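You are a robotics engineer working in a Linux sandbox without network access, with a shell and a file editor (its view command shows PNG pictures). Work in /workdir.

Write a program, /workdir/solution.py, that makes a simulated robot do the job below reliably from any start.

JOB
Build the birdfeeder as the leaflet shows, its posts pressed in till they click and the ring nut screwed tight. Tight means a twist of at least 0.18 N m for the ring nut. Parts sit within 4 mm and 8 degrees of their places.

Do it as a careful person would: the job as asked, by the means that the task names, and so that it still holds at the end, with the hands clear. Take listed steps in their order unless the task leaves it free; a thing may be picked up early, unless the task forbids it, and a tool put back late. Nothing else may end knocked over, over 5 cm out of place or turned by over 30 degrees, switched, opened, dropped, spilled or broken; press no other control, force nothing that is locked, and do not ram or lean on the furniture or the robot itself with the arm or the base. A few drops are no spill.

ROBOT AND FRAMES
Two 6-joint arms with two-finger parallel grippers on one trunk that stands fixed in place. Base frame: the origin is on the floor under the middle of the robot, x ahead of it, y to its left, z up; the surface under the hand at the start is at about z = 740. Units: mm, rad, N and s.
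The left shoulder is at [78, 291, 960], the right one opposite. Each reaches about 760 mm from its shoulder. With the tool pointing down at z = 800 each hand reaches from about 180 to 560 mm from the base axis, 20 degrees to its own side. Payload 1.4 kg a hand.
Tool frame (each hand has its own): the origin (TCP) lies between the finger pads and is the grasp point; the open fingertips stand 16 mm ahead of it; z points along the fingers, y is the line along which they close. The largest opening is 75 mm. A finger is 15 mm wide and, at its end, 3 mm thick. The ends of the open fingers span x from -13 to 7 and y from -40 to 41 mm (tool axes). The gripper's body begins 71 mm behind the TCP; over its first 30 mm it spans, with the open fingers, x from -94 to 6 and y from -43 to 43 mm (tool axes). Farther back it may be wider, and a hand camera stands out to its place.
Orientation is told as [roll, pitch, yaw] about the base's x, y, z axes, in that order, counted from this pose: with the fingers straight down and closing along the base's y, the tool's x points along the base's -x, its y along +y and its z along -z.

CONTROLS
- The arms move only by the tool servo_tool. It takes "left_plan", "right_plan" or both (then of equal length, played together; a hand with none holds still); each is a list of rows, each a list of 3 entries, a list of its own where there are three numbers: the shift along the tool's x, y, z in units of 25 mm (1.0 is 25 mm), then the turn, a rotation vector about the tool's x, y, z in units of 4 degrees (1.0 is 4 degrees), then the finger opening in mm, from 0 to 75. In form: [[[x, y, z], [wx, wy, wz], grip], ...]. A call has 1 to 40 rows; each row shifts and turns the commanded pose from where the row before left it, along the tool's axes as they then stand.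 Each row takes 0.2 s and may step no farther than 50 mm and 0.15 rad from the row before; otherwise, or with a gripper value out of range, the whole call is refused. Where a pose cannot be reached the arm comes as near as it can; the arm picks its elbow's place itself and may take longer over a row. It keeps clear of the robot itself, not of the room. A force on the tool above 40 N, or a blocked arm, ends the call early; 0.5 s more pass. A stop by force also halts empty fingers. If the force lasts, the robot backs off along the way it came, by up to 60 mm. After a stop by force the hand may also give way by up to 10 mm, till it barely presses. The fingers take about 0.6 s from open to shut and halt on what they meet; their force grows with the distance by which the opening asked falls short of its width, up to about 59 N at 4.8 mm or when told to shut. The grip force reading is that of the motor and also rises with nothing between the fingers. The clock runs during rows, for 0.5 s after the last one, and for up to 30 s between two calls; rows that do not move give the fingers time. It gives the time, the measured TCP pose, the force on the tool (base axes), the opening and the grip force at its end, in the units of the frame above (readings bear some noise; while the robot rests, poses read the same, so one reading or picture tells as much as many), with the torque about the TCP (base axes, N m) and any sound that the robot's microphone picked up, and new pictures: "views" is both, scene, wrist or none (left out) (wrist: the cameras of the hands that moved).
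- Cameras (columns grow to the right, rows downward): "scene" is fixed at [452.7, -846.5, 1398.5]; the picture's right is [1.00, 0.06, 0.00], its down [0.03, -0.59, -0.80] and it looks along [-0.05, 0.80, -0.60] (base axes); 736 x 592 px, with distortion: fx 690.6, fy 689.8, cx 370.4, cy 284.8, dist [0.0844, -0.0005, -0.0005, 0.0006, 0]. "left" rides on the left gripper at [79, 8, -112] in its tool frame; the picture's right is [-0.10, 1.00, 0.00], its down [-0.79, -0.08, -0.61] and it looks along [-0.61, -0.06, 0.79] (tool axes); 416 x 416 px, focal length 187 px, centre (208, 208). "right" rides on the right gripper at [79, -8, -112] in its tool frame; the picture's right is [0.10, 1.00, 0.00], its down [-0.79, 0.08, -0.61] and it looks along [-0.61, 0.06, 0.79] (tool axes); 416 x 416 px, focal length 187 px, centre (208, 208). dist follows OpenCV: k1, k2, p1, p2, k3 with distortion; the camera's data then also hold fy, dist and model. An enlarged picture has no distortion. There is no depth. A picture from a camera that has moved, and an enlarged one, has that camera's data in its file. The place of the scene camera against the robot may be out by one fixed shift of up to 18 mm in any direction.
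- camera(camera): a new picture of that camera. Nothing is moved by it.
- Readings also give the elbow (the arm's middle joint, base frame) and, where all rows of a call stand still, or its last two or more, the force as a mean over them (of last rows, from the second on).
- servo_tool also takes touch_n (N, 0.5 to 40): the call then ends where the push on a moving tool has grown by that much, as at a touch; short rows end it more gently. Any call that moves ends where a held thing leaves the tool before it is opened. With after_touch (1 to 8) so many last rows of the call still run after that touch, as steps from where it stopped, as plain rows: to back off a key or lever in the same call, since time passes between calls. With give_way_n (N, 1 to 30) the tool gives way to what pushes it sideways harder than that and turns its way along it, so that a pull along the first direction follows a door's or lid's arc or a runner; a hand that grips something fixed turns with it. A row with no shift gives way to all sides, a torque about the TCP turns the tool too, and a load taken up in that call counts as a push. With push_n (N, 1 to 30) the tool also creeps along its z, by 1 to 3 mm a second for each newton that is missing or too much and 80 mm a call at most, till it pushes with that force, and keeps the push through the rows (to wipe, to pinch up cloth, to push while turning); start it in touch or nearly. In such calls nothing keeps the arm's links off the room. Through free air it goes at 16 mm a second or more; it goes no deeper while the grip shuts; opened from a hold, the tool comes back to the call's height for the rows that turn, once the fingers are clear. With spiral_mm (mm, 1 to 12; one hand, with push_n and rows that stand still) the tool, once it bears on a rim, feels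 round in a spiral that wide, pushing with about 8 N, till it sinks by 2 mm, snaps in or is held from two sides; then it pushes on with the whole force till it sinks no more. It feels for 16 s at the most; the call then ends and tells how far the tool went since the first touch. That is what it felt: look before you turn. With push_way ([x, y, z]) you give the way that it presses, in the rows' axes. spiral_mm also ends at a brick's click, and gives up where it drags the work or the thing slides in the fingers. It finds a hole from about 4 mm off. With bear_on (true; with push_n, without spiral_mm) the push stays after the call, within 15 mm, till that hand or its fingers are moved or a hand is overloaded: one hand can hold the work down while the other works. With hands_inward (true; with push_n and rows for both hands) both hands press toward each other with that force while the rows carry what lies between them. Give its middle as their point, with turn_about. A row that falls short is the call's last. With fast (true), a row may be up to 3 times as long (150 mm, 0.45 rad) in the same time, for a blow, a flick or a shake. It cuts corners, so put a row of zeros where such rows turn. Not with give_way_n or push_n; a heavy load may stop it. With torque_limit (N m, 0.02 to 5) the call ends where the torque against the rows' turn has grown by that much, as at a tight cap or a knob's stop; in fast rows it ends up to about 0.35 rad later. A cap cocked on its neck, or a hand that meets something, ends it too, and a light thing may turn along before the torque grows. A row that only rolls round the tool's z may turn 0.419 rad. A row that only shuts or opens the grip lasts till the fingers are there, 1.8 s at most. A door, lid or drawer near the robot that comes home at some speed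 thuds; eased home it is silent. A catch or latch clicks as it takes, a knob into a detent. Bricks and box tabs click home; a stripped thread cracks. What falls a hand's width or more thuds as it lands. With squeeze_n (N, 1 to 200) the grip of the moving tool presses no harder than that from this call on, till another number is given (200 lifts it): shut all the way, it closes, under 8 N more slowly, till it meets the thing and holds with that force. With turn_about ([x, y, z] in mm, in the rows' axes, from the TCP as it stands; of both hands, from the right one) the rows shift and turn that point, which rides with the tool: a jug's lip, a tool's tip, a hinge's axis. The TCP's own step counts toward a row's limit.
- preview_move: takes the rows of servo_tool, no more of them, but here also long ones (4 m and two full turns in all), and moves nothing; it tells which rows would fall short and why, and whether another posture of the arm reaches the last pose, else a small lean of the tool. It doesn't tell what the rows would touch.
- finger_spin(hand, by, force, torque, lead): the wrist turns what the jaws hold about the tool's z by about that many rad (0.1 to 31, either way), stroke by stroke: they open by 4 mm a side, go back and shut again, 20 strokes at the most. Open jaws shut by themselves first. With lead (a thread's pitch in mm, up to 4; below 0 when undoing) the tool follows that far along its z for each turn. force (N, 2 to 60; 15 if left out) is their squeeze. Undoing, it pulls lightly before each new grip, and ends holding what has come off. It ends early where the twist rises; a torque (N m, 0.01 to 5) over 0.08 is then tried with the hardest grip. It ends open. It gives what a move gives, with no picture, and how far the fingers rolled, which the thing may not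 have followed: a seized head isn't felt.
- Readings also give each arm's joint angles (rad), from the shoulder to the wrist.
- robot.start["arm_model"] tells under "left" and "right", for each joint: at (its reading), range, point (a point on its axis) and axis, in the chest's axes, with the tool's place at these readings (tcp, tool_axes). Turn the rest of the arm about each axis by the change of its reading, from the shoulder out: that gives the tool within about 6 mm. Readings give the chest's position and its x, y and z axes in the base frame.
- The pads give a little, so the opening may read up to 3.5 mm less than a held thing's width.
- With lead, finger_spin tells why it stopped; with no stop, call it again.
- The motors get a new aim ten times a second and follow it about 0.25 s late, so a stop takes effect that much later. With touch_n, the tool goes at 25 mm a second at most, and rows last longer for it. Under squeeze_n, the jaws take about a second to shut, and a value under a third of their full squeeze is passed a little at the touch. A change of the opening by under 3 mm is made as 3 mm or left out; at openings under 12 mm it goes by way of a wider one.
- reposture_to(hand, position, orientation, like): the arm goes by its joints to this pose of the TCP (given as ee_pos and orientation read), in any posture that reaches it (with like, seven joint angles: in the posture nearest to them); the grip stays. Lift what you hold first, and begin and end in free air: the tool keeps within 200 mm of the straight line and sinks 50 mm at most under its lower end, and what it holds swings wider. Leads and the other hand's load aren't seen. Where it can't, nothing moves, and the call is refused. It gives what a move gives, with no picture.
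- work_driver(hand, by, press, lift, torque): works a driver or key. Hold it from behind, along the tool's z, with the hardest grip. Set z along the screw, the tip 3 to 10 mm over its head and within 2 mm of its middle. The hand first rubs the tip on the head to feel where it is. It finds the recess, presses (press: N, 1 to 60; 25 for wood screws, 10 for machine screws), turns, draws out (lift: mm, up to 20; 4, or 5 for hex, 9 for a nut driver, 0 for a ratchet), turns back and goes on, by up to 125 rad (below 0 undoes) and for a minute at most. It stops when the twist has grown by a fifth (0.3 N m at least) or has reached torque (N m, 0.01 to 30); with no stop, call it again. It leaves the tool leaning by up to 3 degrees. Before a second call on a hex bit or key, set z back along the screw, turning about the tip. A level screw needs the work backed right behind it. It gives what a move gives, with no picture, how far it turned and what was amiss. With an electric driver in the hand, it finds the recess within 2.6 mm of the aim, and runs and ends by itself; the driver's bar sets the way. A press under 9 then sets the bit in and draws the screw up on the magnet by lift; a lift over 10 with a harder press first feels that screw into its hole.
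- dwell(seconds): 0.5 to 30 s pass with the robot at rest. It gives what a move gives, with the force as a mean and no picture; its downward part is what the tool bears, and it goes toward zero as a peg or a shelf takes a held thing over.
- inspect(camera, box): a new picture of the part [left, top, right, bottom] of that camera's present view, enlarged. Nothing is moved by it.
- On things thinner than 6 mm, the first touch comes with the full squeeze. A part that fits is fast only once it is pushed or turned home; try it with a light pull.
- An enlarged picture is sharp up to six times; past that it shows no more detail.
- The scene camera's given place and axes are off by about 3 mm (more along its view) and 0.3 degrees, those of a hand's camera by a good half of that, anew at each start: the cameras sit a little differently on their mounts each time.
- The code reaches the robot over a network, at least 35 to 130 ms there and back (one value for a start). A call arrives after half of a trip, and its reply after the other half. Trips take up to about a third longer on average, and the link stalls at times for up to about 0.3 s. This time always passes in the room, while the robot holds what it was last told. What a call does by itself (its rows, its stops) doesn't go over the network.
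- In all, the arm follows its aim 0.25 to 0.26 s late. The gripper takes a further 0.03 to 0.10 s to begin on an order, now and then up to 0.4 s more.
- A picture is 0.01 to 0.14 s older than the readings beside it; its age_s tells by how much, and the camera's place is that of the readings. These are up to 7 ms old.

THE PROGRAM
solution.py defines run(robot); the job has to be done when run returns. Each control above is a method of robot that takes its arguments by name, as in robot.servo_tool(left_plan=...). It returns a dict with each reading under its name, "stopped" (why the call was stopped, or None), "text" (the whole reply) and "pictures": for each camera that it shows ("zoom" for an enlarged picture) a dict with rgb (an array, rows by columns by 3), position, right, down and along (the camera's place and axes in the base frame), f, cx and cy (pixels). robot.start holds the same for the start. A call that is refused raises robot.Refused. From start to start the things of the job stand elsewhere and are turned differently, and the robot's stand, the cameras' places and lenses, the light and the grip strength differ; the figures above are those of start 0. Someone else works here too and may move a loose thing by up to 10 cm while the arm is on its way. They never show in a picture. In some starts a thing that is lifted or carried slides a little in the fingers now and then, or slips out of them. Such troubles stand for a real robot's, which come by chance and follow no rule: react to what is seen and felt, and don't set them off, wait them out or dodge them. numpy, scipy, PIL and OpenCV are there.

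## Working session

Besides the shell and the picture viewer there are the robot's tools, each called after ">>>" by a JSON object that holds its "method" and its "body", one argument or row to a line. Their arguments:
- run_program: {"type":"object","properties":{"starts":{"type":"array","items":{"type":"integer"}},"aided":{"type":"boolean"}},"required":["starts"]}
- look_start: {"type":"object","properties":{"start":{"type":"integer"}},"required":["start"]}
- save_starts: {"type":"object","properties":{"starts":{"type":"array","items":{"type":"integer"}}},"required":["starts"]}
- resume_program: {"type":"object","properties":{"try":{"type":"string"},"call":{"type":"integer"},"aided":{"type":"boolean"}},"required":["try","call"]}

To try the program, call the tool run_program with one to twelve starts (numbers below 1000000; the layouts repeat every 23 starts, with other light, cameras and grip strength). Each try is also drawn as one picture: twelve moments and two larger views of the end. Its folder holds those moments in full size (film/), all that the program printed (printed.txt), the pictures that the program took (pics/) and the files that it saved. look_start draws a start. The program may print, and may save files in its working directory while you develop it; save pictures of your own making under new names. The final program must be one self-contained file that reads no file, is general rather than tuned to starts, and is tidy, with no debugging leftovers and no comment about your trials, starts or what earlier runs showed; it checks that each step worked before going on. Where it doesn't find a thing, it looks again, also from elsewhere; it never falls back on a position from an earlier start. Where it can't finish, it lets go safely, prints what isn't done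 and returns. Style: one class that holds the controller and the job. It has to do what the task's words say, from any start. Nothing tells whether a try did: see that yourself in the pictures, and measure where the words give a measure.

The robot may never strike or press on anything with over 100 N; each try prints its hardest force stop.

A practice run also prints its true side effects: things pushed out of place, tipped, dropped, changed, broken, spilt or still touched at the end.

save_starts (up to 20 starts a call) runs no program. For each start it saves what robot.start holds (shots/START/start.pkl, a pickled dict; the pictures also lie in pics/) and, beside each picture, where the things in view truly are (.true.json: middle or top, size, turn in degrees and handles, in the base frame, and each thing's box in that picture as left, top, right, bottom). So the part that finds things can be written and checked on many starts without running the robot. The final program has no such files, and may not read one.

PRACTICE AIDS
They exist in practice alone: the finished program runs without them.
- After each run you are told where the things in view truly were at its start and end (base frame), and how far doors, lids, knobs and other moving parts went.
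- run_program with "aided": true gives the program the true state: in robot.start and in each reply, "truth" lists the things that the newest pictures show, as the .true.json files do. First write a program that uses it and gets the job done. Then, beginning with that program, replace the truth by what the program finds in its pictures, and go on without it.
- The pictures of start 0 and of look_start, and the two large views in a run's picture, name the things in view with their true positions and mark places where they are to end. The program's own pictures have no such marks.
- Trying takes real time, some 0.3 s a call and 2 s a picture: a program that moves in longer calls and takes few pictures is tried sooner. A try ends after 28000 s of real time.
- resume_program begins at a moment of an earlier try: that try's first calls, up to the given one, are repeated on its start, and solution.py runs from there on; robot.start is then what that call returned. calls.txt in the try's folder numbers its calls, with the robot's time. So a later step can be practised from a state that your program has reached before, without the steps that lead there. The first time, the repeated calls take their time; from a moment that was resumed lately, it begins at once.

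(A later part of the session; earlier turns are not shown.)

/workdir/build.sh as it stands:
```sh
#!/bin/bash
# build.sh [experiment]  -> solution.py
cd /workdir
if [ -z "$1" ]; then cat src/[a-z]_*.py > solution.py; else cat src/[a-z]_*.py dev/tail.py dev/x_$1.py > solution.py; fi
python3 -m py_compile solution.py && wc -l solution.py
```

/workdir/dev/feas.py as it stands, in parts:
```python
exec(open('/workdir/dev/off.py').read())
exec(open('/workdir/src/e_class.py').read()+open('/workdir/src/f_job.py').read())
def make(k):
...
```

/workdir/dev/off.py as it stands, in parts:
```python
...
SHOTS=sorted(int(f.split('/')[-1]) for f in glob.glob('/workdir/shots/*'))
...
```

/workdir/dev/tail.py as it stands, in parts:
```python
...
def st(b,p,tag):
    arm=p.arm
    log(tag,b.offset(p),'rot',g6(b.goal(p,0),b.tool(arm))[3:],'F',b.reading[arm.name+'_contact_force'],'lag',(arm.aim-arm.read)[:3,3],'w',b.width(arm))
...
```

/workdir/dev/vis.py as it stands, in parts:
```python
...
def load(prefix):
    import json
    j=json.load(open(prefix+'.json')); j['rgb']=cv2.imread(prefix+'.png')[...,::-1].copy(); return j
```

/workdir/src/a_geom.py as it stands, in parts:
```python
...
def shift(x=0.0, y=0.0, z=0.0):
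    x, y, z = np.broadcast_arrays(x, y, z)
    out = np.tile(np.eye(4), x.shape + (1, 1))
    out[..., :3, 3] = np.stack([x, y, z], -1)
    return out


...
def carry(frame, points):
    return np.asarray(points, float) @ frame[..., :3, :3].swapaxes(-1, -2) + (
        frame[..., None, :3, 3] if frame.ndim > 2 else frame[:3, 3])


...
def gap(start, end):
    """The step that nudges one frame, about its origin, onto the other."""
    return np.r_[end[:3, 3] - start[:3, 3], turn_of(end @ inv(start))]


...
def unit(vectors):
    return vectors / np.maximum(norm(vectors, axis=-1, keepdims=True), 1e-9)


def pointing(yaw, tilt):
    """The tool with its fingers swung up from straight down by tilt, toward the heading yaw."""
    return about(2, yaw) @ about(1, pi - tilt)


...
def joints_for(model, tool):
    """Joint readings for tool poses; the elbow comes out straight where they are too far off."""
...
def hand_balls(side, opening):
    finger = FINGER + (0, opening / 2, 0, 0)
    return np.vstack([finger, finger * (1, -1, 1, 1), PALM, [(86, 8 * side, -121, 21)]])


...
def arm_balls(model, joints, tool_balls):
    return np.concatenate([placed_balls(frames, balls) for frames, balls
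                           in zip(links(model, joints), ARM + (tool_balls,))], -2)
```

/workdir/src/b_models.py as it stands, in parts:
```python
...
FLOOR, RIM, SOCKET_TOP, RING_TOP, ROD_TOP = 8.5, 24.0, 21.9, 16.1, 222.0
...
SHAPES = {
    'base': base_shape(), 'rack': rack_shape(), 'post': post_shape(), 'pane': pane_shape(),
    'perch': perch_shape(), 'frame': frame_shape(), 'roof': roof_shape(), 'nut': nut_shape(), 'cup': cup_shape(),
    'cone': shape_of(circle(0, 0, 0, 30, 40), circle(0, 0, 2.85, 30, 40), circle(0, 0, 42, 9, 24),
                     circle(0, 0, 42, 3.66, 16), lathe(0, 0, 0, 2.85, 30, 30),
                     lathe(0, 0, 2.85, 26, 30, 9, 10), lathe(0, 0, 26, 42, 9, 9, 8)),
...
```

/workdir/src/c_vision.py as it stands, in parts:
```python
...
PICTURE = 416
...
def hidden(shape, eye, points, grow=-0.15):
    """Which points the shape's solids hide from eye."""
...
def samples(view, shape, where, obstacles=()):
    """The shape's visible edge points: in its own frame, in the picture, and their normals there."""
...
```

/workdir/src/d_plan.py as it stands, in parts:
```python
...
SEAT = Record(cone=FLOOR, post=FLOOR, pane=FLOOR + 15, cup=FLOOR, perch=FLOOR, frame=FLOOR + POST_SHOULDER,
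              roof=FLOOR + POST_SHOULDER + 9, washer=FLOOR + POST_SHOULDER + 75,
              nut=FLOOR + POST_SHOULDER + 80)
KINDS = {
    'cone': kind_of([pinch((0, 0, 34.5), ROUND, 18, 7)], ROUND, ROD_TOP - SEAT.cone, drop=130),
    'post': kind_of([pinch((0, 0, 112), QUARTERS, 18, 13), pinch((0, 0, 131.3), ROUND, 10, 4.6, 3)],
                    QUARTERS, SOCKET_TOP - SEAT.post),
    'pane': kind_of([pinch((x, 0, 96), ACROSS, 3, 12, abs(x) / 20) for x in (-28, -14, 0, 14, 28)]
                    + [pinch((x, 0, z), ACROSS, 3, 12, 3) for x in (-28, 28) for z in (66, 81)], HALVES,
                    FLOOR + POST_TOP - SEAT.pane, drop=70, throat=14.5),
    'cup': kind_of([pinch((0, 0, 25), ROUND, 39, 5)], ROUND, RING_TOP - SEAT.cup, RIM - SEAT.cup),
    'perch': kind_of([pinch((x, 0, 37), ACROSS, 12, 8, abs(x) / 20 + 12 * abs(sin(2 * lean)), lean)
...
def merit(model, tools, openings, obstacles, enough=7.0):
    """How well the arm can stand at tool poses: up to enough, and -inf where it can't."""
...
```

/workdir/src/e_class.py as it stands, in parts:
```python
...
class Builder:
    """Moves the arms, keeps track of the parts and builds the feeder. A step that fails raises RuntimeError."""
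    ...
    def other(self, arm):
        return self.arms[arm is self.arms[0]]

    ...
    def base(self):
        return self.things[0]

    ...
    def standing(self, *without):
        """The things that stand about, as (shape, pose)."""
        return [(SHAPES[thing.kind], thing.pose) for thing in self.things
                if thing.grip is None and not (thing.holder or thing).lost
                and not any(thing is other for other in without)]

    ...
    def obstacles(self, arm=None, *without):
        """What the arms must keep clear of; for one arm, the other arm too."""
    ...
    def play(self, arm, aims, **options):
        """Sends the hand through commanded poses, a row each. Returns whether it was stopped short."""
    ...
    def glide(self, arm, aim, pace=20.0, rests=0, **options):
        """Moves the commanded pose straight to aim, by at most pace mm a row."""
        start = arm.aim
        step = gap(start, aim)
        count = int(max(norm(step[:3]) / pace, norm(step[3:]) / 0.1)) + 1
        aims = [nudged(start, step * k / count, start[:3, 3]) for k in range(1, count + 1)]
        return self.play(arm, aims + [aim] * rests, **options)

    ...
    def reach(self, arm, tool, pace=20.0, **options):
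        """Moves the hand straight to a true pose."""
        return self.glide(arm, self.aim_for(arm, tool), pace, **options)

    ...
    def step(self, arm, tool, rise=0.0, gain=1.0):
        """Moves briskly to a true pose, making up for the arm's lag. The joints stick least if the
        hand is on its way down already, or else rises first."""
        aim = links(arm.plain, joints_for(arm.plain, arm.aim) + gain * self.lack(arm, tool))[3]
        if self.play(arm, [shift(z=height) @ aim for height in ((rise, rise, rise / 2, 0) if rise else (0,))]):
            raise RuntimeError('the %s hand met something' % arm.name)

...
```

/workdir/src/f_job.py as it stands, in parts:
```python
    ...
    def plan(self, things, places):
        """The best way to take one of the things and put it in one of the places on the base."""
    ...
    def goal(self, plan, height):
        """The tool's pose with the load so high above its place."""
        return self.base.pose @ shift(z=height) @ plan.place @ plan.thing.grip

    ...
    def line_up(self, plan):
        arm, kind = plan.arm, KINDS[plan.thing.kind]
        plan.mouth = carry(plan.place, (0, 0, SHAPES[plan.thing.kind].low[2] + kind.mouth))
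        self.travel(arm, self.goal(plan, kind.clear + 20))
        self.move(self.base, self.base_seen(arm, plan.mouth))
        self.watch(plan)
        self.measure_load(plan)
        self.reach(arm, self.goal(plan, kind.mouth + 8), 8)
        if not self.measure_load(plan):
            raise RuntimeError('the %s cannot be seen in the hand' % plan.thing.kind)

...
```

```bash
cd /workdir && cat src/c_vision.py; ls runs; cat dev/off.py | head -60
```

```text
# ---------------------------------------------------------------- pictures

PICTURE = 416
NEAR, FAR = (6, 4, 3, 2, 2, 1.5), (12, 8, 6, 4, 3, 2, 2, 1.5)


def gradients(image):
    smooth = cv2.GaussianBlur(image.astype(np.float32), (0, 0), 0.8)
    return dict(dx=cv2.Scharr(smooth, -1, 1, 0) / 32, dy=cv2.Scharr(smooth, -1, 0, 1) / 32)


def view_of(picture, camera, balls):
    """A picture with its gradients, the camera's pose, and the hand's balls that may hide things."""
    return Record(rgb=picture['rgb'], f=picture['f'], centre=np.array([picture['cx'], picture['cy']]) - 0.5,
                  camera=camera, balls=balls[(balls[:, :3] - camera[:3, 3]) @ camera[:3, 2] > balls[:, 3] + 15],
                  **gradients(picture['rgb']))


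def shadowless(view):
    """The view with gradients of hue alone."""
    return Record(**{**vars(view), **gradients(60 * np.diff(np.log(view.rgb + 12.0)))})


def pixels(view, points):
    local = carry(inv(view.camera), points)
    return local[..., :2] / np.maximum(local[..., 2:], 1e-3) * view.f + view.centre


def at_height(view, spots, height):
    rays = np.c_[(np.atleast_2d(spots) - view.centre) / view.f, np.ones(np.size(spots) // 2)] @ view.camera[:3, :3].T
    return view.camera[:3, 3] + rays * (height - view.camera[2, 3]) / np.minimum(rays[:, 2:], -1e-3)


def outline(shape, eye):
    """Points and directions of the shape's edges and contours, as seen from eye."""
    points, along, radius, core = np.split(shape.edges, (3, 6, 7), axis=1)
    out = unit(np.cross(along, points - eye))
    out = radius * out + core * np.sign(out.round(3))
    bars = radius[:, 0] > 0
    x, y, z, r, slope, side = shape.flanks.T
    ratio = (r + slope * (eye[2] - z)) / np.maximum(np.hypot(eye[0] - x, eye[1] - y), 1e-6)
    angle = np.arctan2(eye[1] - y, eye[0] - x) + side * np.arccos(np.clip(ratio, -1, 1))
    rim = np.c_[x + r * cos(angle), y + r * sin(angle), z]
    up = unit(np.c_[slope * cos(angle), slope * sin(angle), np.ones(len(z))]) * (np.abs(ratio) < 1)[:, None]
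    return np.vstack([points + out, (points - out)[bars], rim]), np.vstack([along, along[bars], up])


def hidden(shape, eye, points, grow=-0.15):
    """Which points the shape's solids hide from eye."""
    rays = points - eye
    rays[np.abs(rays) < 1e-9] = 1e-9
    middle, half = shape.blocks[:, None, :3], shape.blocks[:, None, 3:] + grow
    a, b = (middle - half - eye) / rays, (middle + half - eye) / rays
    enter, leave = np.minimum(a, b).max(2), np.maximum(a, b).min(2)
    out = ((enter < leave) & (enter < 1) & (leave > 0)).any(0)
    for x, y, foot, top, r, slope in shape.lathes:
        a, b = (foot - grow - eye[2]) / rays[:, 2], (top + grow - eye[2]) / rays[:, 2]
        enter, leave = np.maximum(np.minimum(a, b), 0), np.minimum(np.maximum(a, b), 1)
        off, r, growth = eye[:2] - (x, y), r + grow + slope * (eye[2] - foot), slope * rays[:, 2]
        a, b = (rays[:, :2] ** 2).sum(1) - growth ** 2, rays[:, :2] @ off - r * growth
        t = np.array([enter, leave, np.clip(-b / np.where(np.abs(a) < 1e-9, 1e-9, a), enter, leave)])
        out |= (enter < leave) & (((a * t + 2 * b) * t).min(0) + off @ off < r * r)
    return out


def in_sight(view, points, obstacles):
    eye = view.camera[:3, 3]
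    spots = pixels(view, points)
    seen = (spots > 3).all(1) & (spots < np.array(view.rgb.shape[1::-1]) - 4).all(1)
    seen &= (points - eye) @ view.camera[:3, 2] > 20
    rays, centres = unit(points - eye), view.balls[:, :3] - eye
    reach = np.minimum(rays @ centres.T, norm(points - eye, axis=1)[:, None])
    seen &= ((centres ** 2).sum(1) - reach * (2 * rays @ centres.T - reach) > (view.balls[:, 3] + 0.7) ** 2).all(1)
    for shape, where in obstacles:
        back = inv(where)
        seen[seen] = ~hidden(shape, carry(back, eye), carry(back, points[seen]), 0.3)
    return seen


def samples(view, shape, where, obstacles=()):
    """The shape's visible edge points: in its own frame, in the picture, and their normals there."""
    eye = carry(inv(where), view.camera[:3, 3])
    points, along = outline(shape, eye)
    seen = ~hidden(shape, eye, points) & (norm(np.cross(along, unit(points - eye)), axis=1) > 0.2)
    seen[seen] = in_sight(view, carry(where, points[seen]), obstacles)
    points, along = points[seen], along[seen]
    spots = pixels(view, carry(where, points))
    along = unit(pixels(view, carry(where, points + 0.1 * along)) - spots)
    return points, spots, along[:, ::-1] * (-1, 1)


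def edge_strength(view, spots, normals, taps=(0,)):
    """The colour gradient across edges, at several spots for each normal."""
    maps = [(spots + tap * normals[:, None, ::-1] * (1, -1)).astype(np.float32) for tap in taps]
    dx, dy = (sum(cv2.remap(d, m, None, cv2.INTER_LINEAR) for m in maps) for d in (view.dx, view.dy))
    nx, ny = normals.T.astype(np.float32)[:, :, None, None]
    return np.maximum(norm(dx * nx + dy * ny, axis=2) - norm(dx * ny - dy * nx, axis=2), 0) / len(taps)


def nearest_edges(view, spots, normals, reach):
    """How far along its normal each spot has an edge, and a weight for it."""
    steps = np.arange(-reach - 1, reach + 1.01, 0.5)
    g = edge_strength(view, spots[:, None] + steps[:, None] * normals[:, None], normals, (-1.5, 0, 1.5))
    middle = g[:, 2:-2]
    peak = (middle >= g[:, 1:-3]) & (middle > g[:, 3:-1]) & (middle >= g[:, :-4]) & (middle >= g[:, 4:])
    score = peak * middle / (middle + 8) * np.exp(-(steps[2:-2] / reach) ** 2)
    k, rows = score.argmax(1) + 2, np.arange(len(spots))
    a, b, c = g[rows, k - 2], g[rows, k], g[rows, k + 2]
    offset = steps[k] + np.clip(0.5 * (a - c) / np.minimum(a - 2 * b + c, -1e-6), -0.5, 0.5)
    return offset, (score.max(1) > 0) * b * b / (b * b + 16)


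def best_slide(view, spots, normals, reach):
    """The shift in the picture that lays the spots on edges best, and how well."""
    pick = np.linspace(0, len(spots) - 1, min(len(spots), 150)).astype(int)
    steps = np.linspace(-reach, reach, 2 * int(min(reach / 1.5, 20)) + 1)
    grid = np.stack(np.meshgrid(steps, steps), -1).reshape(-1, 2)
    g = edge_strength(view, spots[pick, None] + grid, normals[pick])
    score = (g / (g + 6)).mean(0) * np.exp(-0.15 * (grid ** 2).sum(1) / reach ** 2)
    return grid[score.argmax()], score.max()


def fit(views, shape, start, spread, obstacles=(), search=0, anchor=None, reaches=NEAR, where=None):
    """Fits the shape's pose to the edges in the views.

    spread is how far its anchor point is expected to lie from start: mm along and degrees about
    the outer axes. The result's quality is the share of the edge points in view that were found.
    """
    anchor = shape.middle if anchor is None else anchor
    prior = np.diag(np.r_[spread[:3], radians(spread[3:])] ** -2.0)
    where, first = start if where is None else where, carry(start, anchor)
    for reach in reaches:
        found = []
        for view in views:
            points, spots, normals = samples(view, shape, where, obstacles)
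            if len(points) > 5:
                spots = spots + (best_slide(view, spots, normals, search)[0] if search else 0)
                offset, weight = nearest_edges(view, spots, normals, reach)
                found.append((view, points, spots + offset[:, None] * normals, normals, weight))
        if not found:
            return Record(pose=start, quality=0.0, count=0, information=prior)
        for scale in (0.6 * reach + search, 0.45 * reach, 0.3 * reach, 0.3 * reach):
            pivot = carry(where, anchor)
            information, good = prior.copy(), []
            pull = -prior @ np.r_[pivot - first, turn_of(where @ inv(start))]
            for view, points, targets, normals, weight in found:
                world = carry(where, points)
                local = carry(inv(view.camera), world)
                flat = local[:, :2] / local[:, 2:]
                miss = ((targets - flat * view.f - view.centre) * normals).sum(1)
                slope = np.c_[normals, -(normals * flat).sum(1)] * view.f / local[:, 2:] @ view.camera[:3, :3].T
                slope = np.c_[slope, np.cross(world - pivot, slope)]
                trust = weight / (1 + (miss / scale) ** 2) ** 2
                information += slope.T @ (slope * trust[:, None])
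                pull += slope.T @ (trust * miss)
                good += list((np.abs(miss) < 1.2) & (weight > 0.2))
            where = nudged(where, np.linalg.solve(information, pull), pivot)
        search = 0
    return Record(pose=where, quality=np.mean(good), count=sum(good), information=information)


def locate(views, shape, start, spread, obstacles, anchor, slide, enough=0.8, plane=(0, 1)):
    """Fits from beginnings up to slide mm off along two outer axes, till a fit is good enough."""
    scale = views[0].f / norm(views[0].camera[:3, 3] - carry(start, anchor))
    best = fit(views, shape, start, spread, obstacles, slide * scale, anchor, FAR)
    count = int(np.clip((slide * scale / 9) ** 2, 4, 36))
    for k in range(count):
        if best.quality > enough:
            break
        step = np.zeros(3)
        step[list(plane)] = np.array([cos(2.4 * k), sin(2.4 * k)]) * slide * np.sqrt(k / count)
        found = fit(views, shape, start, spread, obstacles, min(3 * scale, 12), anchor, FAR, shift(*step) @ start)
        best = max(best, found, key=lambda result: result.count * result.quality)
    return best


CALIBRATION_SPREAD = np.r_[[12] * 3, [0.7] * 2, 0.8, 1, 1, [2.5] * 3, 0.1, 0.15, 0.5, [0.4] * 3, radians([0.2] * 3)]


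def level(where):
    return shift(*where[:2, 3], TABLE) @ about(2, yaw_of(where))


def calibration(side, mount, sightings):
    """The arm model and camera mount that explain the sightings, and each sighting's miss in mm.

    A sighting holds the joint readings, the pose of a landmark on the table as the camera saw it
    there, the landmark's number, and how many mm it may be out.
    """
    reads, seen, marks, spreads = (np.array(column) for column in zip(*sightings))
    marks = np.unique(marks, return_inverse=True)[1]
    as_read = links(arm_model(side), reads)[3]
    first = (as_read @ mount @ seen)[np.unique(marks, return_index=True)[1]]

    def unpacked(values):
        return arm_model(side, values), nudged(mount, values[14:20], np.zeros(3))

    def misses(values):
        model, camera = unpacked(values)
        x, y, yaw = values[20:].reshape(-1, 3)[marks].T
        tools, where = links(model, reads)[3], shift(x, y, TABLE) @ about(2, yaw)
        error = where @ inv(tools @ camera @ seen)
        middle = (tools[..., 3] + where[..., 3])[..., None] / 2
        return np.c_[(error @ middle - middle)[:, :3, 0], turn_of(error) * 200], (tools - as_read)[:, :3, 3].mean(0)

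    def costs(values):
        miss, drift = misses(values)
        return np.r_[(miss / spreads[:, None]).ravel(), drift / 4, values[:20] / CALIBRATION_SPREAD]

    start = np.r_[np.zeros(20), np.ravel([(*where[:2, 3], yaw_of(where)) for where in first])]
    values = least_squares(costs, start, method='lm').x
    return *unpacked(values), np.abs(misses(values)[0]).max(1)


def tints(view):
    """Per pixel: the logarithms of red over green, green over blue, and green; and whether the table may show."""
    size = len(view.rgb)
    x, y, _ = at_height(view, np.indices((size, size))[::-1].reshape(2, -1).T, TABLE).T.reshape(3, size, size)
    free = np.ones((size, size), np.uint8)
    depth = (view.balls[:, :3] - view.camera[:3, 3]) @ view.camera[:3, 2]
    for spot, radius, far in zip(pixels(view, view.balls[:, :3]), view.balls[:, 3], depth):
        cv2.circle(free, tuple(int(c) for c in spot), int(1.15 * (radius + 3) * view.f / far), 0, -1)
    red, green, blue = np.moveaxis(np.log(cv2.GaussianBlur(view.rgb.astype(np.float32), (0, 0), 0.7) + 6), 2, 0)
    return np.dstack([red - green, green - blue, green]), (free > 0) & (x > 100) & (x < 950) & (np.abs(y) < 750)


def table_tint(view):
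    tint, free = tints(view)
    table = tint[free]
    table = table[table[:, 2] >= np.median(table[:, 2])]
    return np.median(table[table[:, 1] <= np.percentile(table[:, 1], 70), :2], axis=0)


def colours(view, table):
    """Masks of the parts' colours, judged against the table's tint, and of where the table may show."""
    tint, free = tints(view)
    a, b, green = np.moveaxis(tint - (*table, 0), 2, 0)
    width = int(60 * view.f / max(view.camera[2, 3] - TABLE, 100)) | 1
    shade = green - cv2.morphologyEx(green, cv2.MORPH_CLOSE, np.ones((width, width), np.uint8))
    verdant, wood = a < -0.15, (a > 0.18) & (a < 0.55) & (b > 0.05) & (b < 0.55)
    amber = (a > 0.2) & (a < 0.7) & (b > 0.3)
    masks = dict(base=wood | verdant | amber, frame=wood, post=wood, pane=amber, rack=wood | amber, roof=verdant,
                 perch=verdant, cup=binary_fill_holes(a > 0.48),
                 cone=(b > 0.45) & (a > 0) & (a < 0.33) & (b > 2.5 * a),
                 nut=(a > -0.08) & (a < 0.45) & (b > 1.2 * a) & (b - 0.3 * shade > 0.22) & (b > 0.03),
                 washer=(shade < -0.5) & (np.abs(a) < 0.15) & (b < 0.06))
    return {kind: mask & free for kind, mask in masks.items()}, free


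def silhouette(view, solids, where, border):
    """The outline of the solids filled in, with a margin round it, and its corner in the picture."""
    polygons = [pixels(view, carry(where, corners)).clip(-400, 800) for corners in solids]
    every = np.vstack(polygons)
    corner = np.floor(every.min(0)).astype(int) - border
    canvas = np.zeros((np.ceil(every.max(0)).astype(int) + border + 1 - corner)[::-1], np.uint8)
    for polygon in polygons:
        cv2.fillConvexPoly(canvas, cv2.convexHull(np.round((polygon - corner) * 8).astype(np.int32)), 1, 8, 3)
    return canvas, corner


def likeness(view, mask, free, solids, where, reach):
    """Slides the solids' silhouette over the mask. Returns the best score and the pose there."""
    inside, corner = silhouette(view, solids, where, 6)
    around = cv2.dilate(inside, np.ones((11, 11), np.uint8)) - cv2.dilate(inside, np.ones((3, 3), np.uint8))
    size = (inside.shape[1] + 2 * reach, inside.shape[0] + 2 * reach)
    cut = np.array([[1, 0, reach - corner[0]], [0, 1, reach - corner[1]]], float)
    mask, free = (cv2.warpAffine(image, cut, size) for image in (mask, free))
    inside, around = (np.float32(image / max(image.sum(), 1)) for image in (inside, around))
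    score = (cv2.matchTemplate(mask, 1.3 * inside - around, cv2.TM_CCORR)
             - 0.3 * cv2.matchTemplate(free, inside, cv2.TM_CCORR))
    _, best, _, spot = cv2.minMaxLoc(score)
    middle = carry(where, np.vstack(solids).mean(0))
    return best, shift(*(at_height(view, pixels(view, middle) + spot - reach, middle[2])[0] - middle)) @ where


def guesses(view, mask, free, solids, attitudes):
    """For each patch of the mask, the poses on the table that would explain it, the best first."""
    corners = np.vstack(solids)
    size = np.ptp(corners, axis=0).max()
    count, _, stats, centres = cv2.connectedComponentsWithStats(
        cv2.morphologyEx(mask.astype(np.uint8), cv2.MORPH_CLOSE, np.ones((3, 3), np.uint8)))
    out = []
    for (_, _, width, height, area), centre in zip(stats[1:], centres[1:]):
        scale = view.f / ((at_height(view, centre, TABLE)[0] - view.camera[:3, 3]) @ view.camera[:3, 2])
        if area < 12 or not 0.5 < max(width, height) / (size * scale) < 5:
            continue
        shrink = min(1.0, 48 / (size * scale))
        small = Record(camera=view.camera, f=view.f * shrink, centre=(view.centre + 0.5) * shrink - 0.5)
        images = [cv2.resize(np.float32(image), None, fx=shrink, fy=shrink, interpolation=cv2.INTER_AREA)
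                  for image in (mask, free)]
        options = []
        for family in attitudes:
            tries = []
            for attitude in family:
                middle = carry(attitude, corners.mean(0)) + (0, 0, TABLE)
                where = shift(*(at_height(view, centre, middle[2])[0] - middle)) @ shift(z=TABLE) @ attitude
                for reach in (int(max(width, height) * shrink / 2) + 4, 5, 2):
                    score, where = likeness(small, *images, solids, where, reach)
                tries.append(Record(score=score, pose=where))
            options.append(max(tries, key=lambda option: option.score))
        out.append(sorted(options, key=lambda option: -option.score))
    return sorted(out, key=lambda options: -options[0].score)


002_start1
003_start1
004_start4
005_start1
006_start1
007_start1
007_start2
007_start6
008_start11
009_start11
010_start0
012_start0
012_start1
013_start0
013_start1
014_start0
015_start0
015_start1
016_start0
017_start0
018_start0
019_start0
019_start1
019_start2
020_start0
020_start1
020_start2
021_start0
022_start0
023_start0
024_start0
025_start0
026_start0
027_start0
028_start0
028_start2
029_start0
import sys,json,glob,time,pickle
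for f in sorted(glob.glob('/workdir/src/[a-d]_*.py')): exec(compile(open(f).read(),f,'exec'))
SIDE={'left':1,'right':-1}
np.set_printoptions(precision=2,suppress=True,linewidth=170)
def truth(k):
    T={}
    for f in sorted(glob.glob(f'/workdir/shots/{k}/pics/*.true.json')):
        for t in json.load(open(f))['things']: T[(t['name'],tuple(t['centre']))]=t
    return from_truth(T.values())
def from_truth(L):
    W=[]
    for t in L:
        kind=t['name'].split()[-1]; x,y,_=t['centre']; a=radians(t['yaw'])
        if kind=='post':
            rack=shift(x,y,TABLE)@about(2,a+pi/2)@shift(0,-105); W.append(('rack',rack))
            for kk in RACK_PLACES: W+=[(kk,rack@p) for p in RACK_PLACES[kk]]
        elif kind!='pane' and kind in SHAPES: W.append((kind,shift(x,y,TABLE)@about(2,a)))
    return W
def ty(T):
    z=T[:3,2]; y=T[:3,1]; yaw=np.arctan2(-y[0],y[1]); return '%d/%d'%(np.degrees(yaw),np.degrees(np.arctan2(z[0]*cos(yaw)+z[1]*sin(yaw),-z[2])))
def draw(v,items,scale=2,obstacles=()):
    im=cv2.resize(v.rgb[...,::-1],None,fx=scale,fy=scale,interpolation=cv2.INTER_CUBIC)
    for sh,T in items:
        P,uv,n=samples(v,sh,T,obstacles)
        if not len(P): continue
        d,w=nearest_edges(v,uv,n,2)
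        for p,dd,ww in zip((uv+0.5)*scale-0.5,d,w):
            cv2.circle(im,tuple(np.round(p*16).astype(int).tolist()),18,(255,255,0) if abs(dd)<1.2 and ww>0.2 else (255,0,255),-1,cv2.LINE_AA,4)
    return im
def campose(p):
    T=np.eye(4); T[:3,:3]=Rotation.from_matrix(np.array([p['right'],p['down'],p['along']],float).T).as_matrix(); T[:3,3]=p['position']; return T
def toolpose(r,h):
    T=np.eye(4); T[:3,:3]=Rotation.from_euler('xyz',r[h+'_orientation']).as_matrix(); T[:3,3]=r[h+'_ee_pos']; return T@about(1,pi)
sys.path.insert(0,'/workdir'); from mont import mont
NOB=np.zeros((0,4))
def start_views(k):
    s=pickle.load(open(f'/workdir/shots/{k}/start.pkl','rb')); out=[]
    for h in SIDE:
        p=s['pictures'][h]; v=view_of(p,campose(p),placed_balls(toolpose(s,h),hand_balls(SIDE[h],75))); v.hand=h; v.mount=inv(toolpose(s,h))@v.camera; v.k=k
        v.truth=json.load(open(f'/workdir/shots/{k}/pics/000_{h}.true.json'))['things']; out.append(v)
    return out
SHOTS=sorted(int(f.split('/')[-1]) for f in glob.glob('/workdir/shots/*'))
def bundle(fn,par,obs,free=None,iters=3,reach=2.5,spread=(50,50,50,30,30,30),sd=5):
    """obs: list of [views,T]; refines dims and poses"""
    par=dict(par); keys=free or list(par); p0=np.array([par[k] for k in keys],float); T0=[o[1] for o in obs]; Wp=1/np.r_[spread[:3],radians(spread[3:])]
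    for it in range(iters):
        sh=fn(**par); data=[]
        for k,(vs,T) in enumerate(obs):
            for v in vs:
                P,uv,n=samples(v,sh,T)
                if len(P)<3: continue
                allp=outline(sh,carry(inv(T),v.camera[:3,3]))[0]; idx=norm(P[:,None]-allp,axis=2).argmin(1)
                d,w=nearest_edges(v,uv,n,reach); data.append((k,v,idx,uv+d[:,None]*n,n,w))
        def res(p,xs):
            s=fn(**{**par,**dict(zip(keys,p))}); out=[]
            for k,v,idx,tg,n,w in data:
                T=nudged(obs[k][1],xs[k],obs[k][1][:3,3]); P=outline(s,carry(inv(T),v.camera[:3,3]))[0][idx]
                out.append(((tg-pixels(v,carry(T,P)))*n).sum(1))
            return np.concatenate(out)
        p=np.array([par[k] for k in keys],float); xs=np.zeros((len(obs),6)); W=np.concatenate([d[5] for d in data]); own=np.concatenate([[d[0]]*len(d[2]) for d in data])
```

View /workdir/start0/pics/000_scene.png

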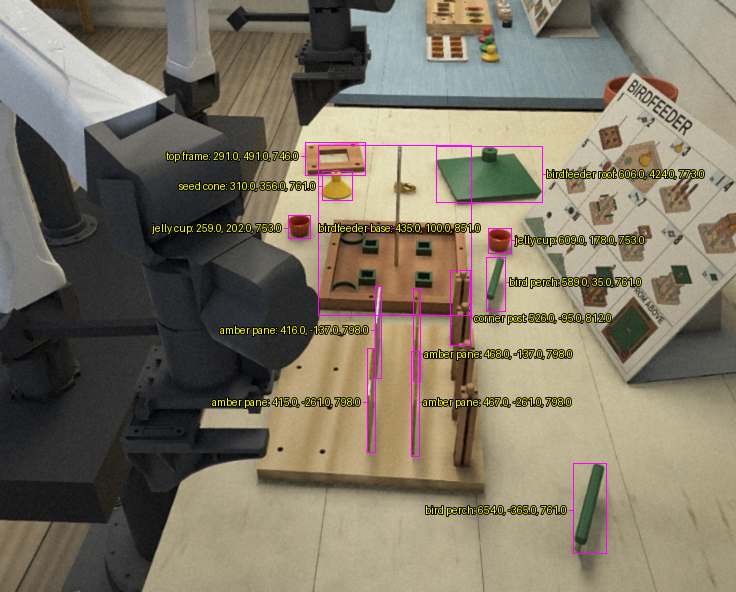

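```bash
cd /workdir && python3 - <<'E'
import re
s=open('src/e_class.py').read()
s=s.replace("""        if self.play(arm, [shift(z=height) @ aim for height in ((rise, rise, rise / 2, 0) if rise else (0,))]):
""","""        change = gap(arm.aim, shift(z=rise) @ aim)
        if norm(change[:3]) > 35 or norm(change[3:]) > 0.1:
            self.glide(arm, shift(z=max(rise, 8)) @ aim, 12)
        if self.play(arm, [shift(z=height) @ aim for height in ((rise, rise, rise / 2, 0) if rise else (0,))]):
""")
open('src/e_class.py','w').write(s)
s=open('src/d_plan.py').read()
s=s.replace("ROUND, RING_TOP - SEAT.cup, RIM - SEAT.cup),","ROUND, RIM - SEAT.cup, throat=12),")
open('src/d_plan.py','w').write(s)
s=open('src/f_job.py').read()
s=s.replace("self.reach(arm, self.goal(plan, kind.mouth + 8), 8)","self.step(arm, self.goal(plan, kind.mouth + 9))")
open('src/f_job.py','w').write(s)
E
./build.sh job; cat runs/027_start0/state/index.txt; ls runs/027_start0
```

```text
1584 solution.py
488 732.1 280.7 158.1 872.6 350.5 22.3 800.8
495 740.7 280.5 158.1 872.5 350.3 22.3 820.6
514 770.5 353.4 191.6 787.9 308.7 -7.9 911.2
523 781.2 354.9 191.7 808.5 308.2 -8.0 910.7
539 814.7 547.7 89.2 824.2 470.3 -15.3 893.2
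calls.txt
film
film.png
log.txt
moves.pkl
pics
printed.txt
solution.py
state
v
```

>>> {"method": "resume_program", "body": {
  "try": "027_start0",
  "call": 523
}}

```text
start 0: the program ran to its end; ended at 857 s after 58 calls; force stops 0; side effects: birds perch is still touched; picture: runs/030_start0/film.png
truly, at the start (base frame, mm): birdfeeder base middle [435.0, 100.0, 851.0], turned -90.0 degrees; seed cone middle [310.0, 356.0, 761.0], turned 91.0 degrees; amber pane middle [468.0, -137.0, 798.0], turned -91.0 degrees; bird perch middle [251.0, -178.0, 761.0], turned -146.0 degrees; amber pane middle [467.0, -261.0, 798.0], turned -91.0 degrees; bird perch middle [589.0, 35.0, 761.0], turned -104.0 degrees; amber pane middle [416.0, -137.0, 798.0], turned -91.0 degrees; bird perch middle [252.0, 0.0, 761.0], turned -43.0 degrees; amber pane middle [415.0, -261.0, 798.0], turned -91.0 degrees; bird perch middle [654.0, -365.0, 761.0], turned -112.0 degrees; jelly cup middle [609.0, 178.0, 753.0], turned 144.0 degrees; jelly cup middle [259.0, 202.0, 753.0], turned -123.0 degrees; top frame middle [291.0, 491.0, 746.0], turned -169.0 degrees; birdfeeder roof middle [606.0, 424.0, 773.0], turned -77.0 degrees; roof washer middle [252.0, 98.0, 742.0], turned 177.0 degrees; corner post middle [526.0, -95.0, 812.0], turned -91.0 degrees
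truly, at the end (base frame, mm): birdfeeder base middle [439.0, 101.0, 851.0], turned -91.0 degrees; seed cone middle [439.0, 101.0, 769.0], turned 166.0 degrees; amber pane middle [440.0, 146.0, 818.0], turned 0.0 degrees; bird perch middle [547.0, 100.0, 769.0], turned -91.0 degrees; amber pane middle [395.0, 102.0, 818.0], turned -90.0 degrees; bird perch middle [589.0, 35.0, 761.0], turned -104.0 degrees; amber pane middle [484.0, 100.0, 818.0], turned -91.0 degrees; bird perch middle [443.0, 211.0, 805.0], turned -1.0 degrees; amber pane middle [439.0, 56.0, 818.0], turned 179.0 degrees; bird perch middle [654.0, -365.0, 761.0], turned -112.0 degrees; jelly cup middle [362.0, 180.0, 761.0], turned 102.0 degrees; jelly cup middle [360.0, 24.0, 761.0], turned -171.0 degrees; top frame middle [291.0, 491.0, 746.0], turned -169.0 degrees; birdfeeder roof middle [606.0, 424.0, 773.0], turned -77.0 degrees; roof washer middle [252.0, 98.0, 742.0], turned 177.0 degrees; corner post middle [485.0, 145.0, 816.0], turned 179.0 degrees
EXC
```

```bash
cd /workdir && cut -c1-200 runs/030_start0/log.txt | sed 's/ lag.*//; s/ [0-9]*w\]/]/; s/  */ /g' | tail -90
```

```text
[539 812s] fit measure_load perch q0.82 132 [-0.78 -0.12 -2.63 0.29 -0.5 -0.05]
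[539 812s] seen True [-7.41 -0.36 36.84] rot [-0.01 -0.43 -0.15] F [-3.9, -0.2, -0.5]
[540 814s] step<line_up [-0.58 -2.37 25.53] rot [-0.1 -0.25 -0.11] F [1.6, 0.9, 0.9]
[540 814s] measure_load 
[542 814s] fit fit_feeder base q0.91 144 [-0.74 -0.78 -0.36 -0.02 0.02 -0.14]
[542 814s] fit fit_feeder base q0.97 109 [-0.13 -0.24 0.08 0. 0.01 0.02]
[542 814s] fit measure_load perch q0.79 124 [-0.14 -0.09 0.41 0.1 -0.56 0.08]
[542 814s] seen True [-1.54 -0.02 25.03] rot [-0.68 -0.28 -0.17] F [1.6, 0.9, 0.9]
[542 814s] offset [-1.54 -0.02 25.03]
[542 814s] CHECKPOINT lined perch
[542 814s] enter 
[543 815s] step<enter [ 1.21 -0.94 17.49] rot [-0.36 0.62 0.1 ] F [-7.6, 1.5, 0.0]
[543 815s] measure_load 
[545 815s] fit fit_feeder base q0.95 144 [-0.02 0.1 0.13 -0.01 0.02 0.04]
[545 815s] fit fit_feeder base q0.99 97 [-0.22 -0.54 0.11 -0. -0.01 0.01]
[545 815s] fit measure_load perch q0.74 118 [ 0.09 -0.01 0.26 -0.03 0.23 0.06]
[545 815s] seen True [ 1.31 0.69 16.51] rot [-0.17 0.39 0.1 ] F [-7.6, 1.5, 0.0]
[546 817s] step<enter [ 1.24 -2.09 20.19] rot [0.07 0.16 0. ] F [-0.3, 0.4, 1.9]
[546 817s] measure_load 
[548 817s] fit fit_feeder base q0.89 136 [ 0.36 0.5 -0.27 -0.01 0.03 0.01]
[548 817s] fit fit_feeder base q0.99 101 [ 0.01 -0.11 -0.12 0. -0.03 -0. ]
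[548 817s] fit measure_load perch q0.83 132 [ 0.05 0.04 -0.17 -0.04 0.19 0.04]
[548 817s] seen True [ 1.1 -0.68 20.16] rot [ 0.22 -0. 0.02] F [-0.3, 0.4, 1.9]
[549 819s] step<enter [ 0.35 -1.63 18.39] rot [0.26 0.15 0.15] F [0.2, -0.6, 1.2]
[549 819s] measure_load 
[551 819s] fit fit_feeder base q0.91 130 [ 0.22 0.78 0.06 -0.01 0. 0.14]
[551 819s] fit fit_feeder base q1.00 100 [ 0. -0.19 -0.02 -0.02 0.01 -0.05]
[551 819s] fit measure_load perch q0.79 125 [ 0.08 -0.01 0.1 0.05 -0.21 -0.04]
[551 819s] seen True [ 1.19 -0.45 17.89] rot [0.06 0.15 0.01] F [0.2, -0.6, 1.2]
[552 821s] step<enter [ 0.92 -1.41 18.63] rot [0.17 0.26 0.09] F [-0.1, -0.7, 1.6]
[552 821s] measure_load 
[554 821s] fit fit_feeder base q0.91 139 [ 0.06 0.35 0.1 0. -0.02 0.02]
[554 821s] fit fit_feeder base q0.98 99 [ 0.01 -0.07 -0.03 -0.02 0.01 -0.02]
[554 821s] fit measure_load perch q0.79 126 [ 0.09 0.01 -0.08 0.01 0.03 0.02]
[554 821s] seen True [ 1.13 -0.16 18.1 ] rot [0.11 0.22 0.02] F [-0.1, -0.7, 1.6]
[555 822s] step<enter [-0.07 -3.06 15.97] rot [-0.03 0.26 0.15] F [5.1, -0.7, 2.8]
[555 822s] measure_load 
[557 822s] fit fit_feeder base q0.95 135 [ 0.37 -0.19 -0.11 0.01 0.01 0.03]
[557 822s] fit fit_feeder base q0.99 98 [ 0.02 -0.19 -0.01 -0.03 0.01 -0.04]
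[557 822s] fit measure_load perch q0.90 129 [-0.16 -0.02 -0.04 -0.02 -0.06 0.05]
[557 822s] seen True [-0.18 -1.68 15.72] rot [-0.16 0.13 0.07] F [5.1, -0.7, 2.8]
[558 824s] step<enter [ 0.87 -0.53 19.55] rot [-0.24 -0.15 0. ] F [-1.0, -0.2, 0.8]
[558 824s] measure_load 
[560 824s] fit fit_feeder base q0.95 146 [-0.02 0.03 -0.16 -0.01 0.01 -0.04]
[560 824s] fit fit_feeder base q0.99 100 [-0.04 -0. 0.1 0.01 0.03 -0.01]
[560 824s] fit measure_load perch q0.78 124 [ 0.13 0.09 0.02 -0.12 0.16 0.05]
[560 824s] seen True [ 0.59 1.43 18.85] rot [-0.1 -0.36 0.11] F [-1.0, -0.2, 0.8]
[561 826s] step<enter [-0.76 -1.76 18.58] rot [ 0.09 0.05 -0.16] F [-8.5, 0.9, 1.1]
[561 826s] measure_load 
[563 826s] fit fit_feeder base q0.92 143 [-0.15 0.21 0.22 0. -0.03 0.07]
[563 826s] fit fit_feeder base q0.98 98 [-0.07 -0.24 0.11 -0.01 0.03 -0.02]
[563 826s] fit measure_load perch q0.80 127 [ 0.06 -0.03 -0.04 0.07 -0. -0.05]
[563 826s] seen True [-0.14 -0.19 17.98] rot [ 0.08 0.04 -0.23] F [-8.5, 0.9, 1.1]
[564 828s] glide<enter [ 0.47 -2.02 10.38] rot [ 0.09 0.16 -0.36] F [-0.3, 0.4, 2.7]
[564 828s] -> None
[564 828s] lower 
[565 829s] glide<reach [-0.4 -0.75 -0.33] rot [-0.02 0.07 -0.17] F [-1.5, 0.4, 4.3]
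[565 829s] -> None
[565 829s] let_go 
[568 833s] glide<reach [-1.47 -0.86 33.58] rot [-0.07 -0.19 -0.11] F [8.3, -2.3, -1.8]
[568 833s] -> None
[569 833s] CHECKPOINT placed perch
[569 833s] plan 
[569 833s] plan left v11.8 [248.53 -2.12] -43/0/0 -> [-107. 0.] 0/0/0 rel 0.0 grip [-0.57 -0. 45. ]
[569 833s] take 
[572 842s] fit measure perch q1.00 78 [ 8.07 0.75 -1.59 -1.64 0.46 -0.68]
[579 850s] held 11.0 [ 0.58 0. -1.01 0. 0. 0. ]
[579 850s] line_up 
[581 857s] fit fit_feeder base q0.88 374 [-1.16 -0.06 -0.3 0.07 0.04 0.06]
[581 857s] watch 
[581 857s] watch RAISED the perch cannot be watched
[581 857s] line_up RAISED the perch cannot be watched
[581 857s] Traceback (most recent call last):
 File "solution.py", line 1581, in run
 b.take(p); b.line_up(p); checkpoint('lined '+kind); b.enter(p); b.lower(p)
 ~~~~~~~~~^^^
 File "solution.py", line 1528, in g
 try: r=f(self,*a,**k)
 ~^^^^^^^^^^^^^
 File "solution.py", line 1410, in line_up
 self.watch(plan)
 ~~~~~~~~~~^^^^^^
 File "solution.py", line 1528, in g
 try: r=f(self,*a,**k)
 ~^^^^^^^^^^^^^
 File "solution.py", line 1347, in watch
 raise RuntimeError('the %s cannot be watched' % plan.thing.kind)
RuntimeError: the perch cannot be watched

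[581 857s] CHECKPOINT exc
```

```bash
cd /workdir && python3 - <<'E'
exec(open('/workdir/dev/off.py').read())
for k in SHOTS:
    s=pickle.load(open(f'/workdir/shots/{k}/start.pkl','rb')); p=s['pictures']['scene']
    print(k,np.array(p['position']),np.array(p['along']),p['f'],p['rgb'].shape,[k for k in p if k not in('rgb','position','along','f')] if k==0 else '')
E
grep -l '"scene"' runs/*/calls.txt | head -3; grep -c scene runs/*/calls.txt | grep -v ":0" | head
```

```text
0 [ 452.7 -846.5 1398.5] [-0.05  0.8  -0.6 ] 690.6 (592, 736, 3) ['right', 'down', 'cx', 'cy', 'fy', 'dist', 'model', 'age_s']
1 [ 323.3 1019.3 1912.7] [ 0.09 -0.64 -0.77] 723.2 (592, 736, 3) 
2 [ 224.4 -643.4 1654.5] [ 0.15  0.6  -0.78] 668.9 (592, 736, 3) 
3 [   0.7  904.9 1255.1] [ 0.48 -0.77 -0.42] 637.8 (592, 736, 3) 
4 [-135.7 -361.8 1722.6] [ 0.5   0.35 -0.79] 796.1 (592, 736, 3) 
5 [ 254.1 -600.4 1702.8] [ 0.19  0.54 -0.82] 691.4 (592, 736, 3) 
6 [-247.8 -607.7 2017.9] [ 0.45  0.35 -0.82] 810.6 (592, 736, 3) 
7 [ 164.4  812.9 1459. ] [ 0.28 -0.69 -0.66] 668.9 (592, 736, 3) 
8 [ 154.4 1125.6 1686.8] [ 0.19 -0.77 -0.61] 810.6 (592, 736, 3) 
9 [ 380.1  828.5 1389.4] [-0.01 -0.81 -0.58] 598.7 (592, 736, 3) 
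10 [  32.5  979.9 1187.9] [ 0.51 -0.77 -0.37] 678.7 (592, 736, 3) 
11 [ 236.8  957.6 1171. ] [ 0.15 -0.92 -0.36] 598.7 (592, 736, 3) 
23 [ 326.5 -617.9 1687.6] [ 0.12  0.56 -0.82] 691.0 (592, 736, 3) 
24 [ 129.   897.3 1426.9] [ 0.37 -0.71 -0.61] 593.0 (592, 736, 3) 
25 [   4.4 -403.2 1772.8] [ 0.36  0.34 -0.87] 754.3 (592, 736, 3) 
26 [ -103.9 -1443.4  1906.6] [ 0.27  0.75 -0.6 ] 810.6 (592, 736, 3) 
27 [  13.6 1591.1 1899.8] [ 0.24 -0.76 -0.61] 810.6 (592, 736, 3) 
28 [  33.3 -634.7 1992.1] [ 0.31  0.45 -0.84] 802.9 (592, 736, 3) 
29 [ 105.2  786.5 2027.1] [ 0.23 -0.49 -0.84] 687.5 (592, 736, 3) 
30 [-184.4  738.3 1903.1] [ 0.43 -0.49 -0.76] 810.6 (592, 736, 3) 
31 [   8.5 -434.7 1730.3] [ 0.28  0.4  -0.87] 611.9 (592, 736, 3) 
32 [ 319.6  753.4 1499.3] [ 0.08 -0.74 -0.67] 583.5 (592, 736, 3) 
33 [  -6.3 1497.4 1889.6] [ 0.31 -0.75 -0.59] 810.6 (592, 736, 3) 
34 [ 236.9  864.2 1411.5] [ 0.14 -0.78 -0.61] 667.1 (592, 736, 3) 
46 [ -75.4  775.5 1460.8] [ 0.48 -0.59 -0.65] 616.9 (592, 736, 3) 
47 [ 438.7  703.1 1736.9] [-0.04 -0.53 -0.84] 517.9 (592, 736, 3) 
48 [ 178.4 -599.9 1686.7] [ 0.17  0.54 -0.82] 602.5 (592, 736, 3) 
49 [  11.7 -539.7 1753.4] [ 0.29  0.41 -0.86] 572.2 (592, 736, 3) 
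50 [ 195.5  903.7 1599.2] [ 0.27 -0.57 -0.78] 728.3 (592, 736, 3) 
51 [ 231.6 -670.3 1561.7] [ 0.2   0.62 -0.76] 619.7 (592, 736, 3) 
52 [ 230.3  774.8 1586.9] [ 0.22 -0.65 -0.73] 548.6 (592, 736, 3) 
53 [-131.2 1045.6 1597.9] [ 0.42 -0.69 -0.58] 810.6 (592, 736, 3) 
```

```bash
cd /workdir && cat > dev/st.py <<'E'
exec(open('/workdir/dev/off.py').read())
exec(compile(''.join(open(f).read() for f in sorted(glob.glob('/workdir/src/[e-z]_*.py'))),'class','exec'))
def load(run,n):
    state,reading,start=pickle.load(open('/workdir/runs/%s/state/%s.pkl'%(run,n),'rb'))
    b=Builder.__new__(Builder); b.__dict__.update(state); b.reading=reading; b.robot=Record(start=start); return b
E
python3 - <<'E'
exec(open('/workdir/dev/st.py').read())
b=load('030_start0',581); self=b; plan=b.p
arm, eye, kind = plan.arm, self.other(plan.arm), KINDS[plan.thing.kind]
for h in (kind.mouth+5,kind.clear+50,kind.clear+110):
    shape, where = SHAPES[plan.thing.kind], self.base.pose @ shift(z=h) @ plan.place
    tools = np.array([self.goal(plan, height) for height in (h, plan.release, kind.clear + 25)])
    balls = arm_balls(arm.model, joints_for(arm.model, tools), hand_balls(arm.side, plan.width))
    own = unit(where[:3, 3] - (tools[0] @ arm.mount)[:3, 3])
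    gazes = self.gazes(eye, where[:3, 3], (260, 310, 370, 440), range(-10, 80, 12))
    print(h,len(gazes))
    lens, others = self.lens(eye), np.vstack(balls); rows=[]
    for tool in gazes:
        mine = arm_balls(eye.model, joints_for(eye.model, tool), hand_balls(eye.side, 75))
        room = (cdist(mine[:, :3], others[:, :3]) - mine[:, 3:] - others[:, 3]).min()
        view = Record(**{**vars(lens), 'camera': tool @ eye.mount}, balls=balls[0], rgb=np.zeros((PICTURE, PICTURE)))
        ray = where[:3, 3] - view.camera[:3, 3]
        seen = len(samples(view, shape, where, self.standing())[0])
        rows.append((room,seen,norm(np.cross(unit(ray), own)),*unit(ray),norm(ray)))
    rows=np.array(rows); print(rows[np.argsort(-rows[:,0])][:5])
E
```

```text
20.5 0Traceback (most recent call last):
  File "<stdin>", line 19, in <module>
IndexError: too many indices for array: array is 1-dimensional, but 2 were indexed
```

```bash
cd /workdir && python3 - <<'E'
exec(open('/workdir/dev/st.py').read())
b=load('030_start0',581); self=b; plan=b.p
arm, eye, kind = plan.arm, self.other(plan.arm), KINDS[plan.thing.kind]
for h in (kind.mouth+5,kind.clear+50,kind.clear+110):
    where=self.base.pose @ shift(z=h) @ plan.place; point=where[:3,3]
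    azimuth = np.arctan2(point[1] - 300 * eye.side, point[0] - 60)
    heading, tilt, far = np.array(list(product(radians(range(-80, 81, 20)), radians(range(-10,80,12)), (200,260, 310, 370, 440)))).T
    seen = eye.mount[:3, 3] + np.outer(far, (-0.24, 0, 0.97))
    tools = shift(*point) @ pointing(azimuth + heading, tilt) @ shift(*-seen.T)
    eyes = (tools @ eye.mount)[:, :3, 3]
    screens = [(shape, where) for shape, where in self.standing() if shape.high[2] > 100 > len(shape.blocks) * 20]
    m=merit(eye.model, tools, 75, self.obstacles(eye), 25)
    vis=np.ones(len(tools),bool)
    for shape, where in screens: vis &= ~hidden(shape, carry(inv(where), point), carry(inv(where), eyes), 12)
    print(h,(m>20).sum(),(m>10).sum(),vis.sum(),((m>10)&vis).sum(),((m>20)&vis).sum())
    for i in np.flatnonzero((m>10)&vis)[:6]: print('   ',np.degrees([heading[i],tilt[i]]),far[i],m[i],eyes[i],joints_for(eye.model,tools[i]))
E
```

```text
20.5 21 28 185 0 0
65.5 30 40 215 1 1
    [-40.  62.] 440.0 22.070711760727207 [ 30.84 114.39 920.64] [1.62 0.54 1.5  0.78 2.63 1.26]
125.5 42 44 315 29 28
    [-40.  62.] 440.0 21.847020439167366 [ 31.05 114.54 980.64] [1.61 0.5  1.32 1.   2.63 1.26]
    [-20.  38.] 440.0 24.1785053081909 [ 155.93   21.43 1144.82] [1.18 0.43 0.85 1.29 1.94 0.56]
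    [-20.  50.] 370.0 25.0 [ 167.68   28.98 1036.18] [1.2  0.21 1.59 0.57 2.05 0.49]
    [-20.  50.] 440.0 25.0 [ 114.84   -4.98 1066.96] [1.31 0.04 1.65 0.73 2.12 0.59]
    [-20.  62.] 310.0 25.0 [194.25  46.05 948.99] [ 1.2   0.26  1.92 -0.02  2.12  0.38]
    [-20.  62.] 370.0 25.0 [145.33  14.62 963.6 ] [1.3  0.07 2.06 0.05 2.21 0.45]
```

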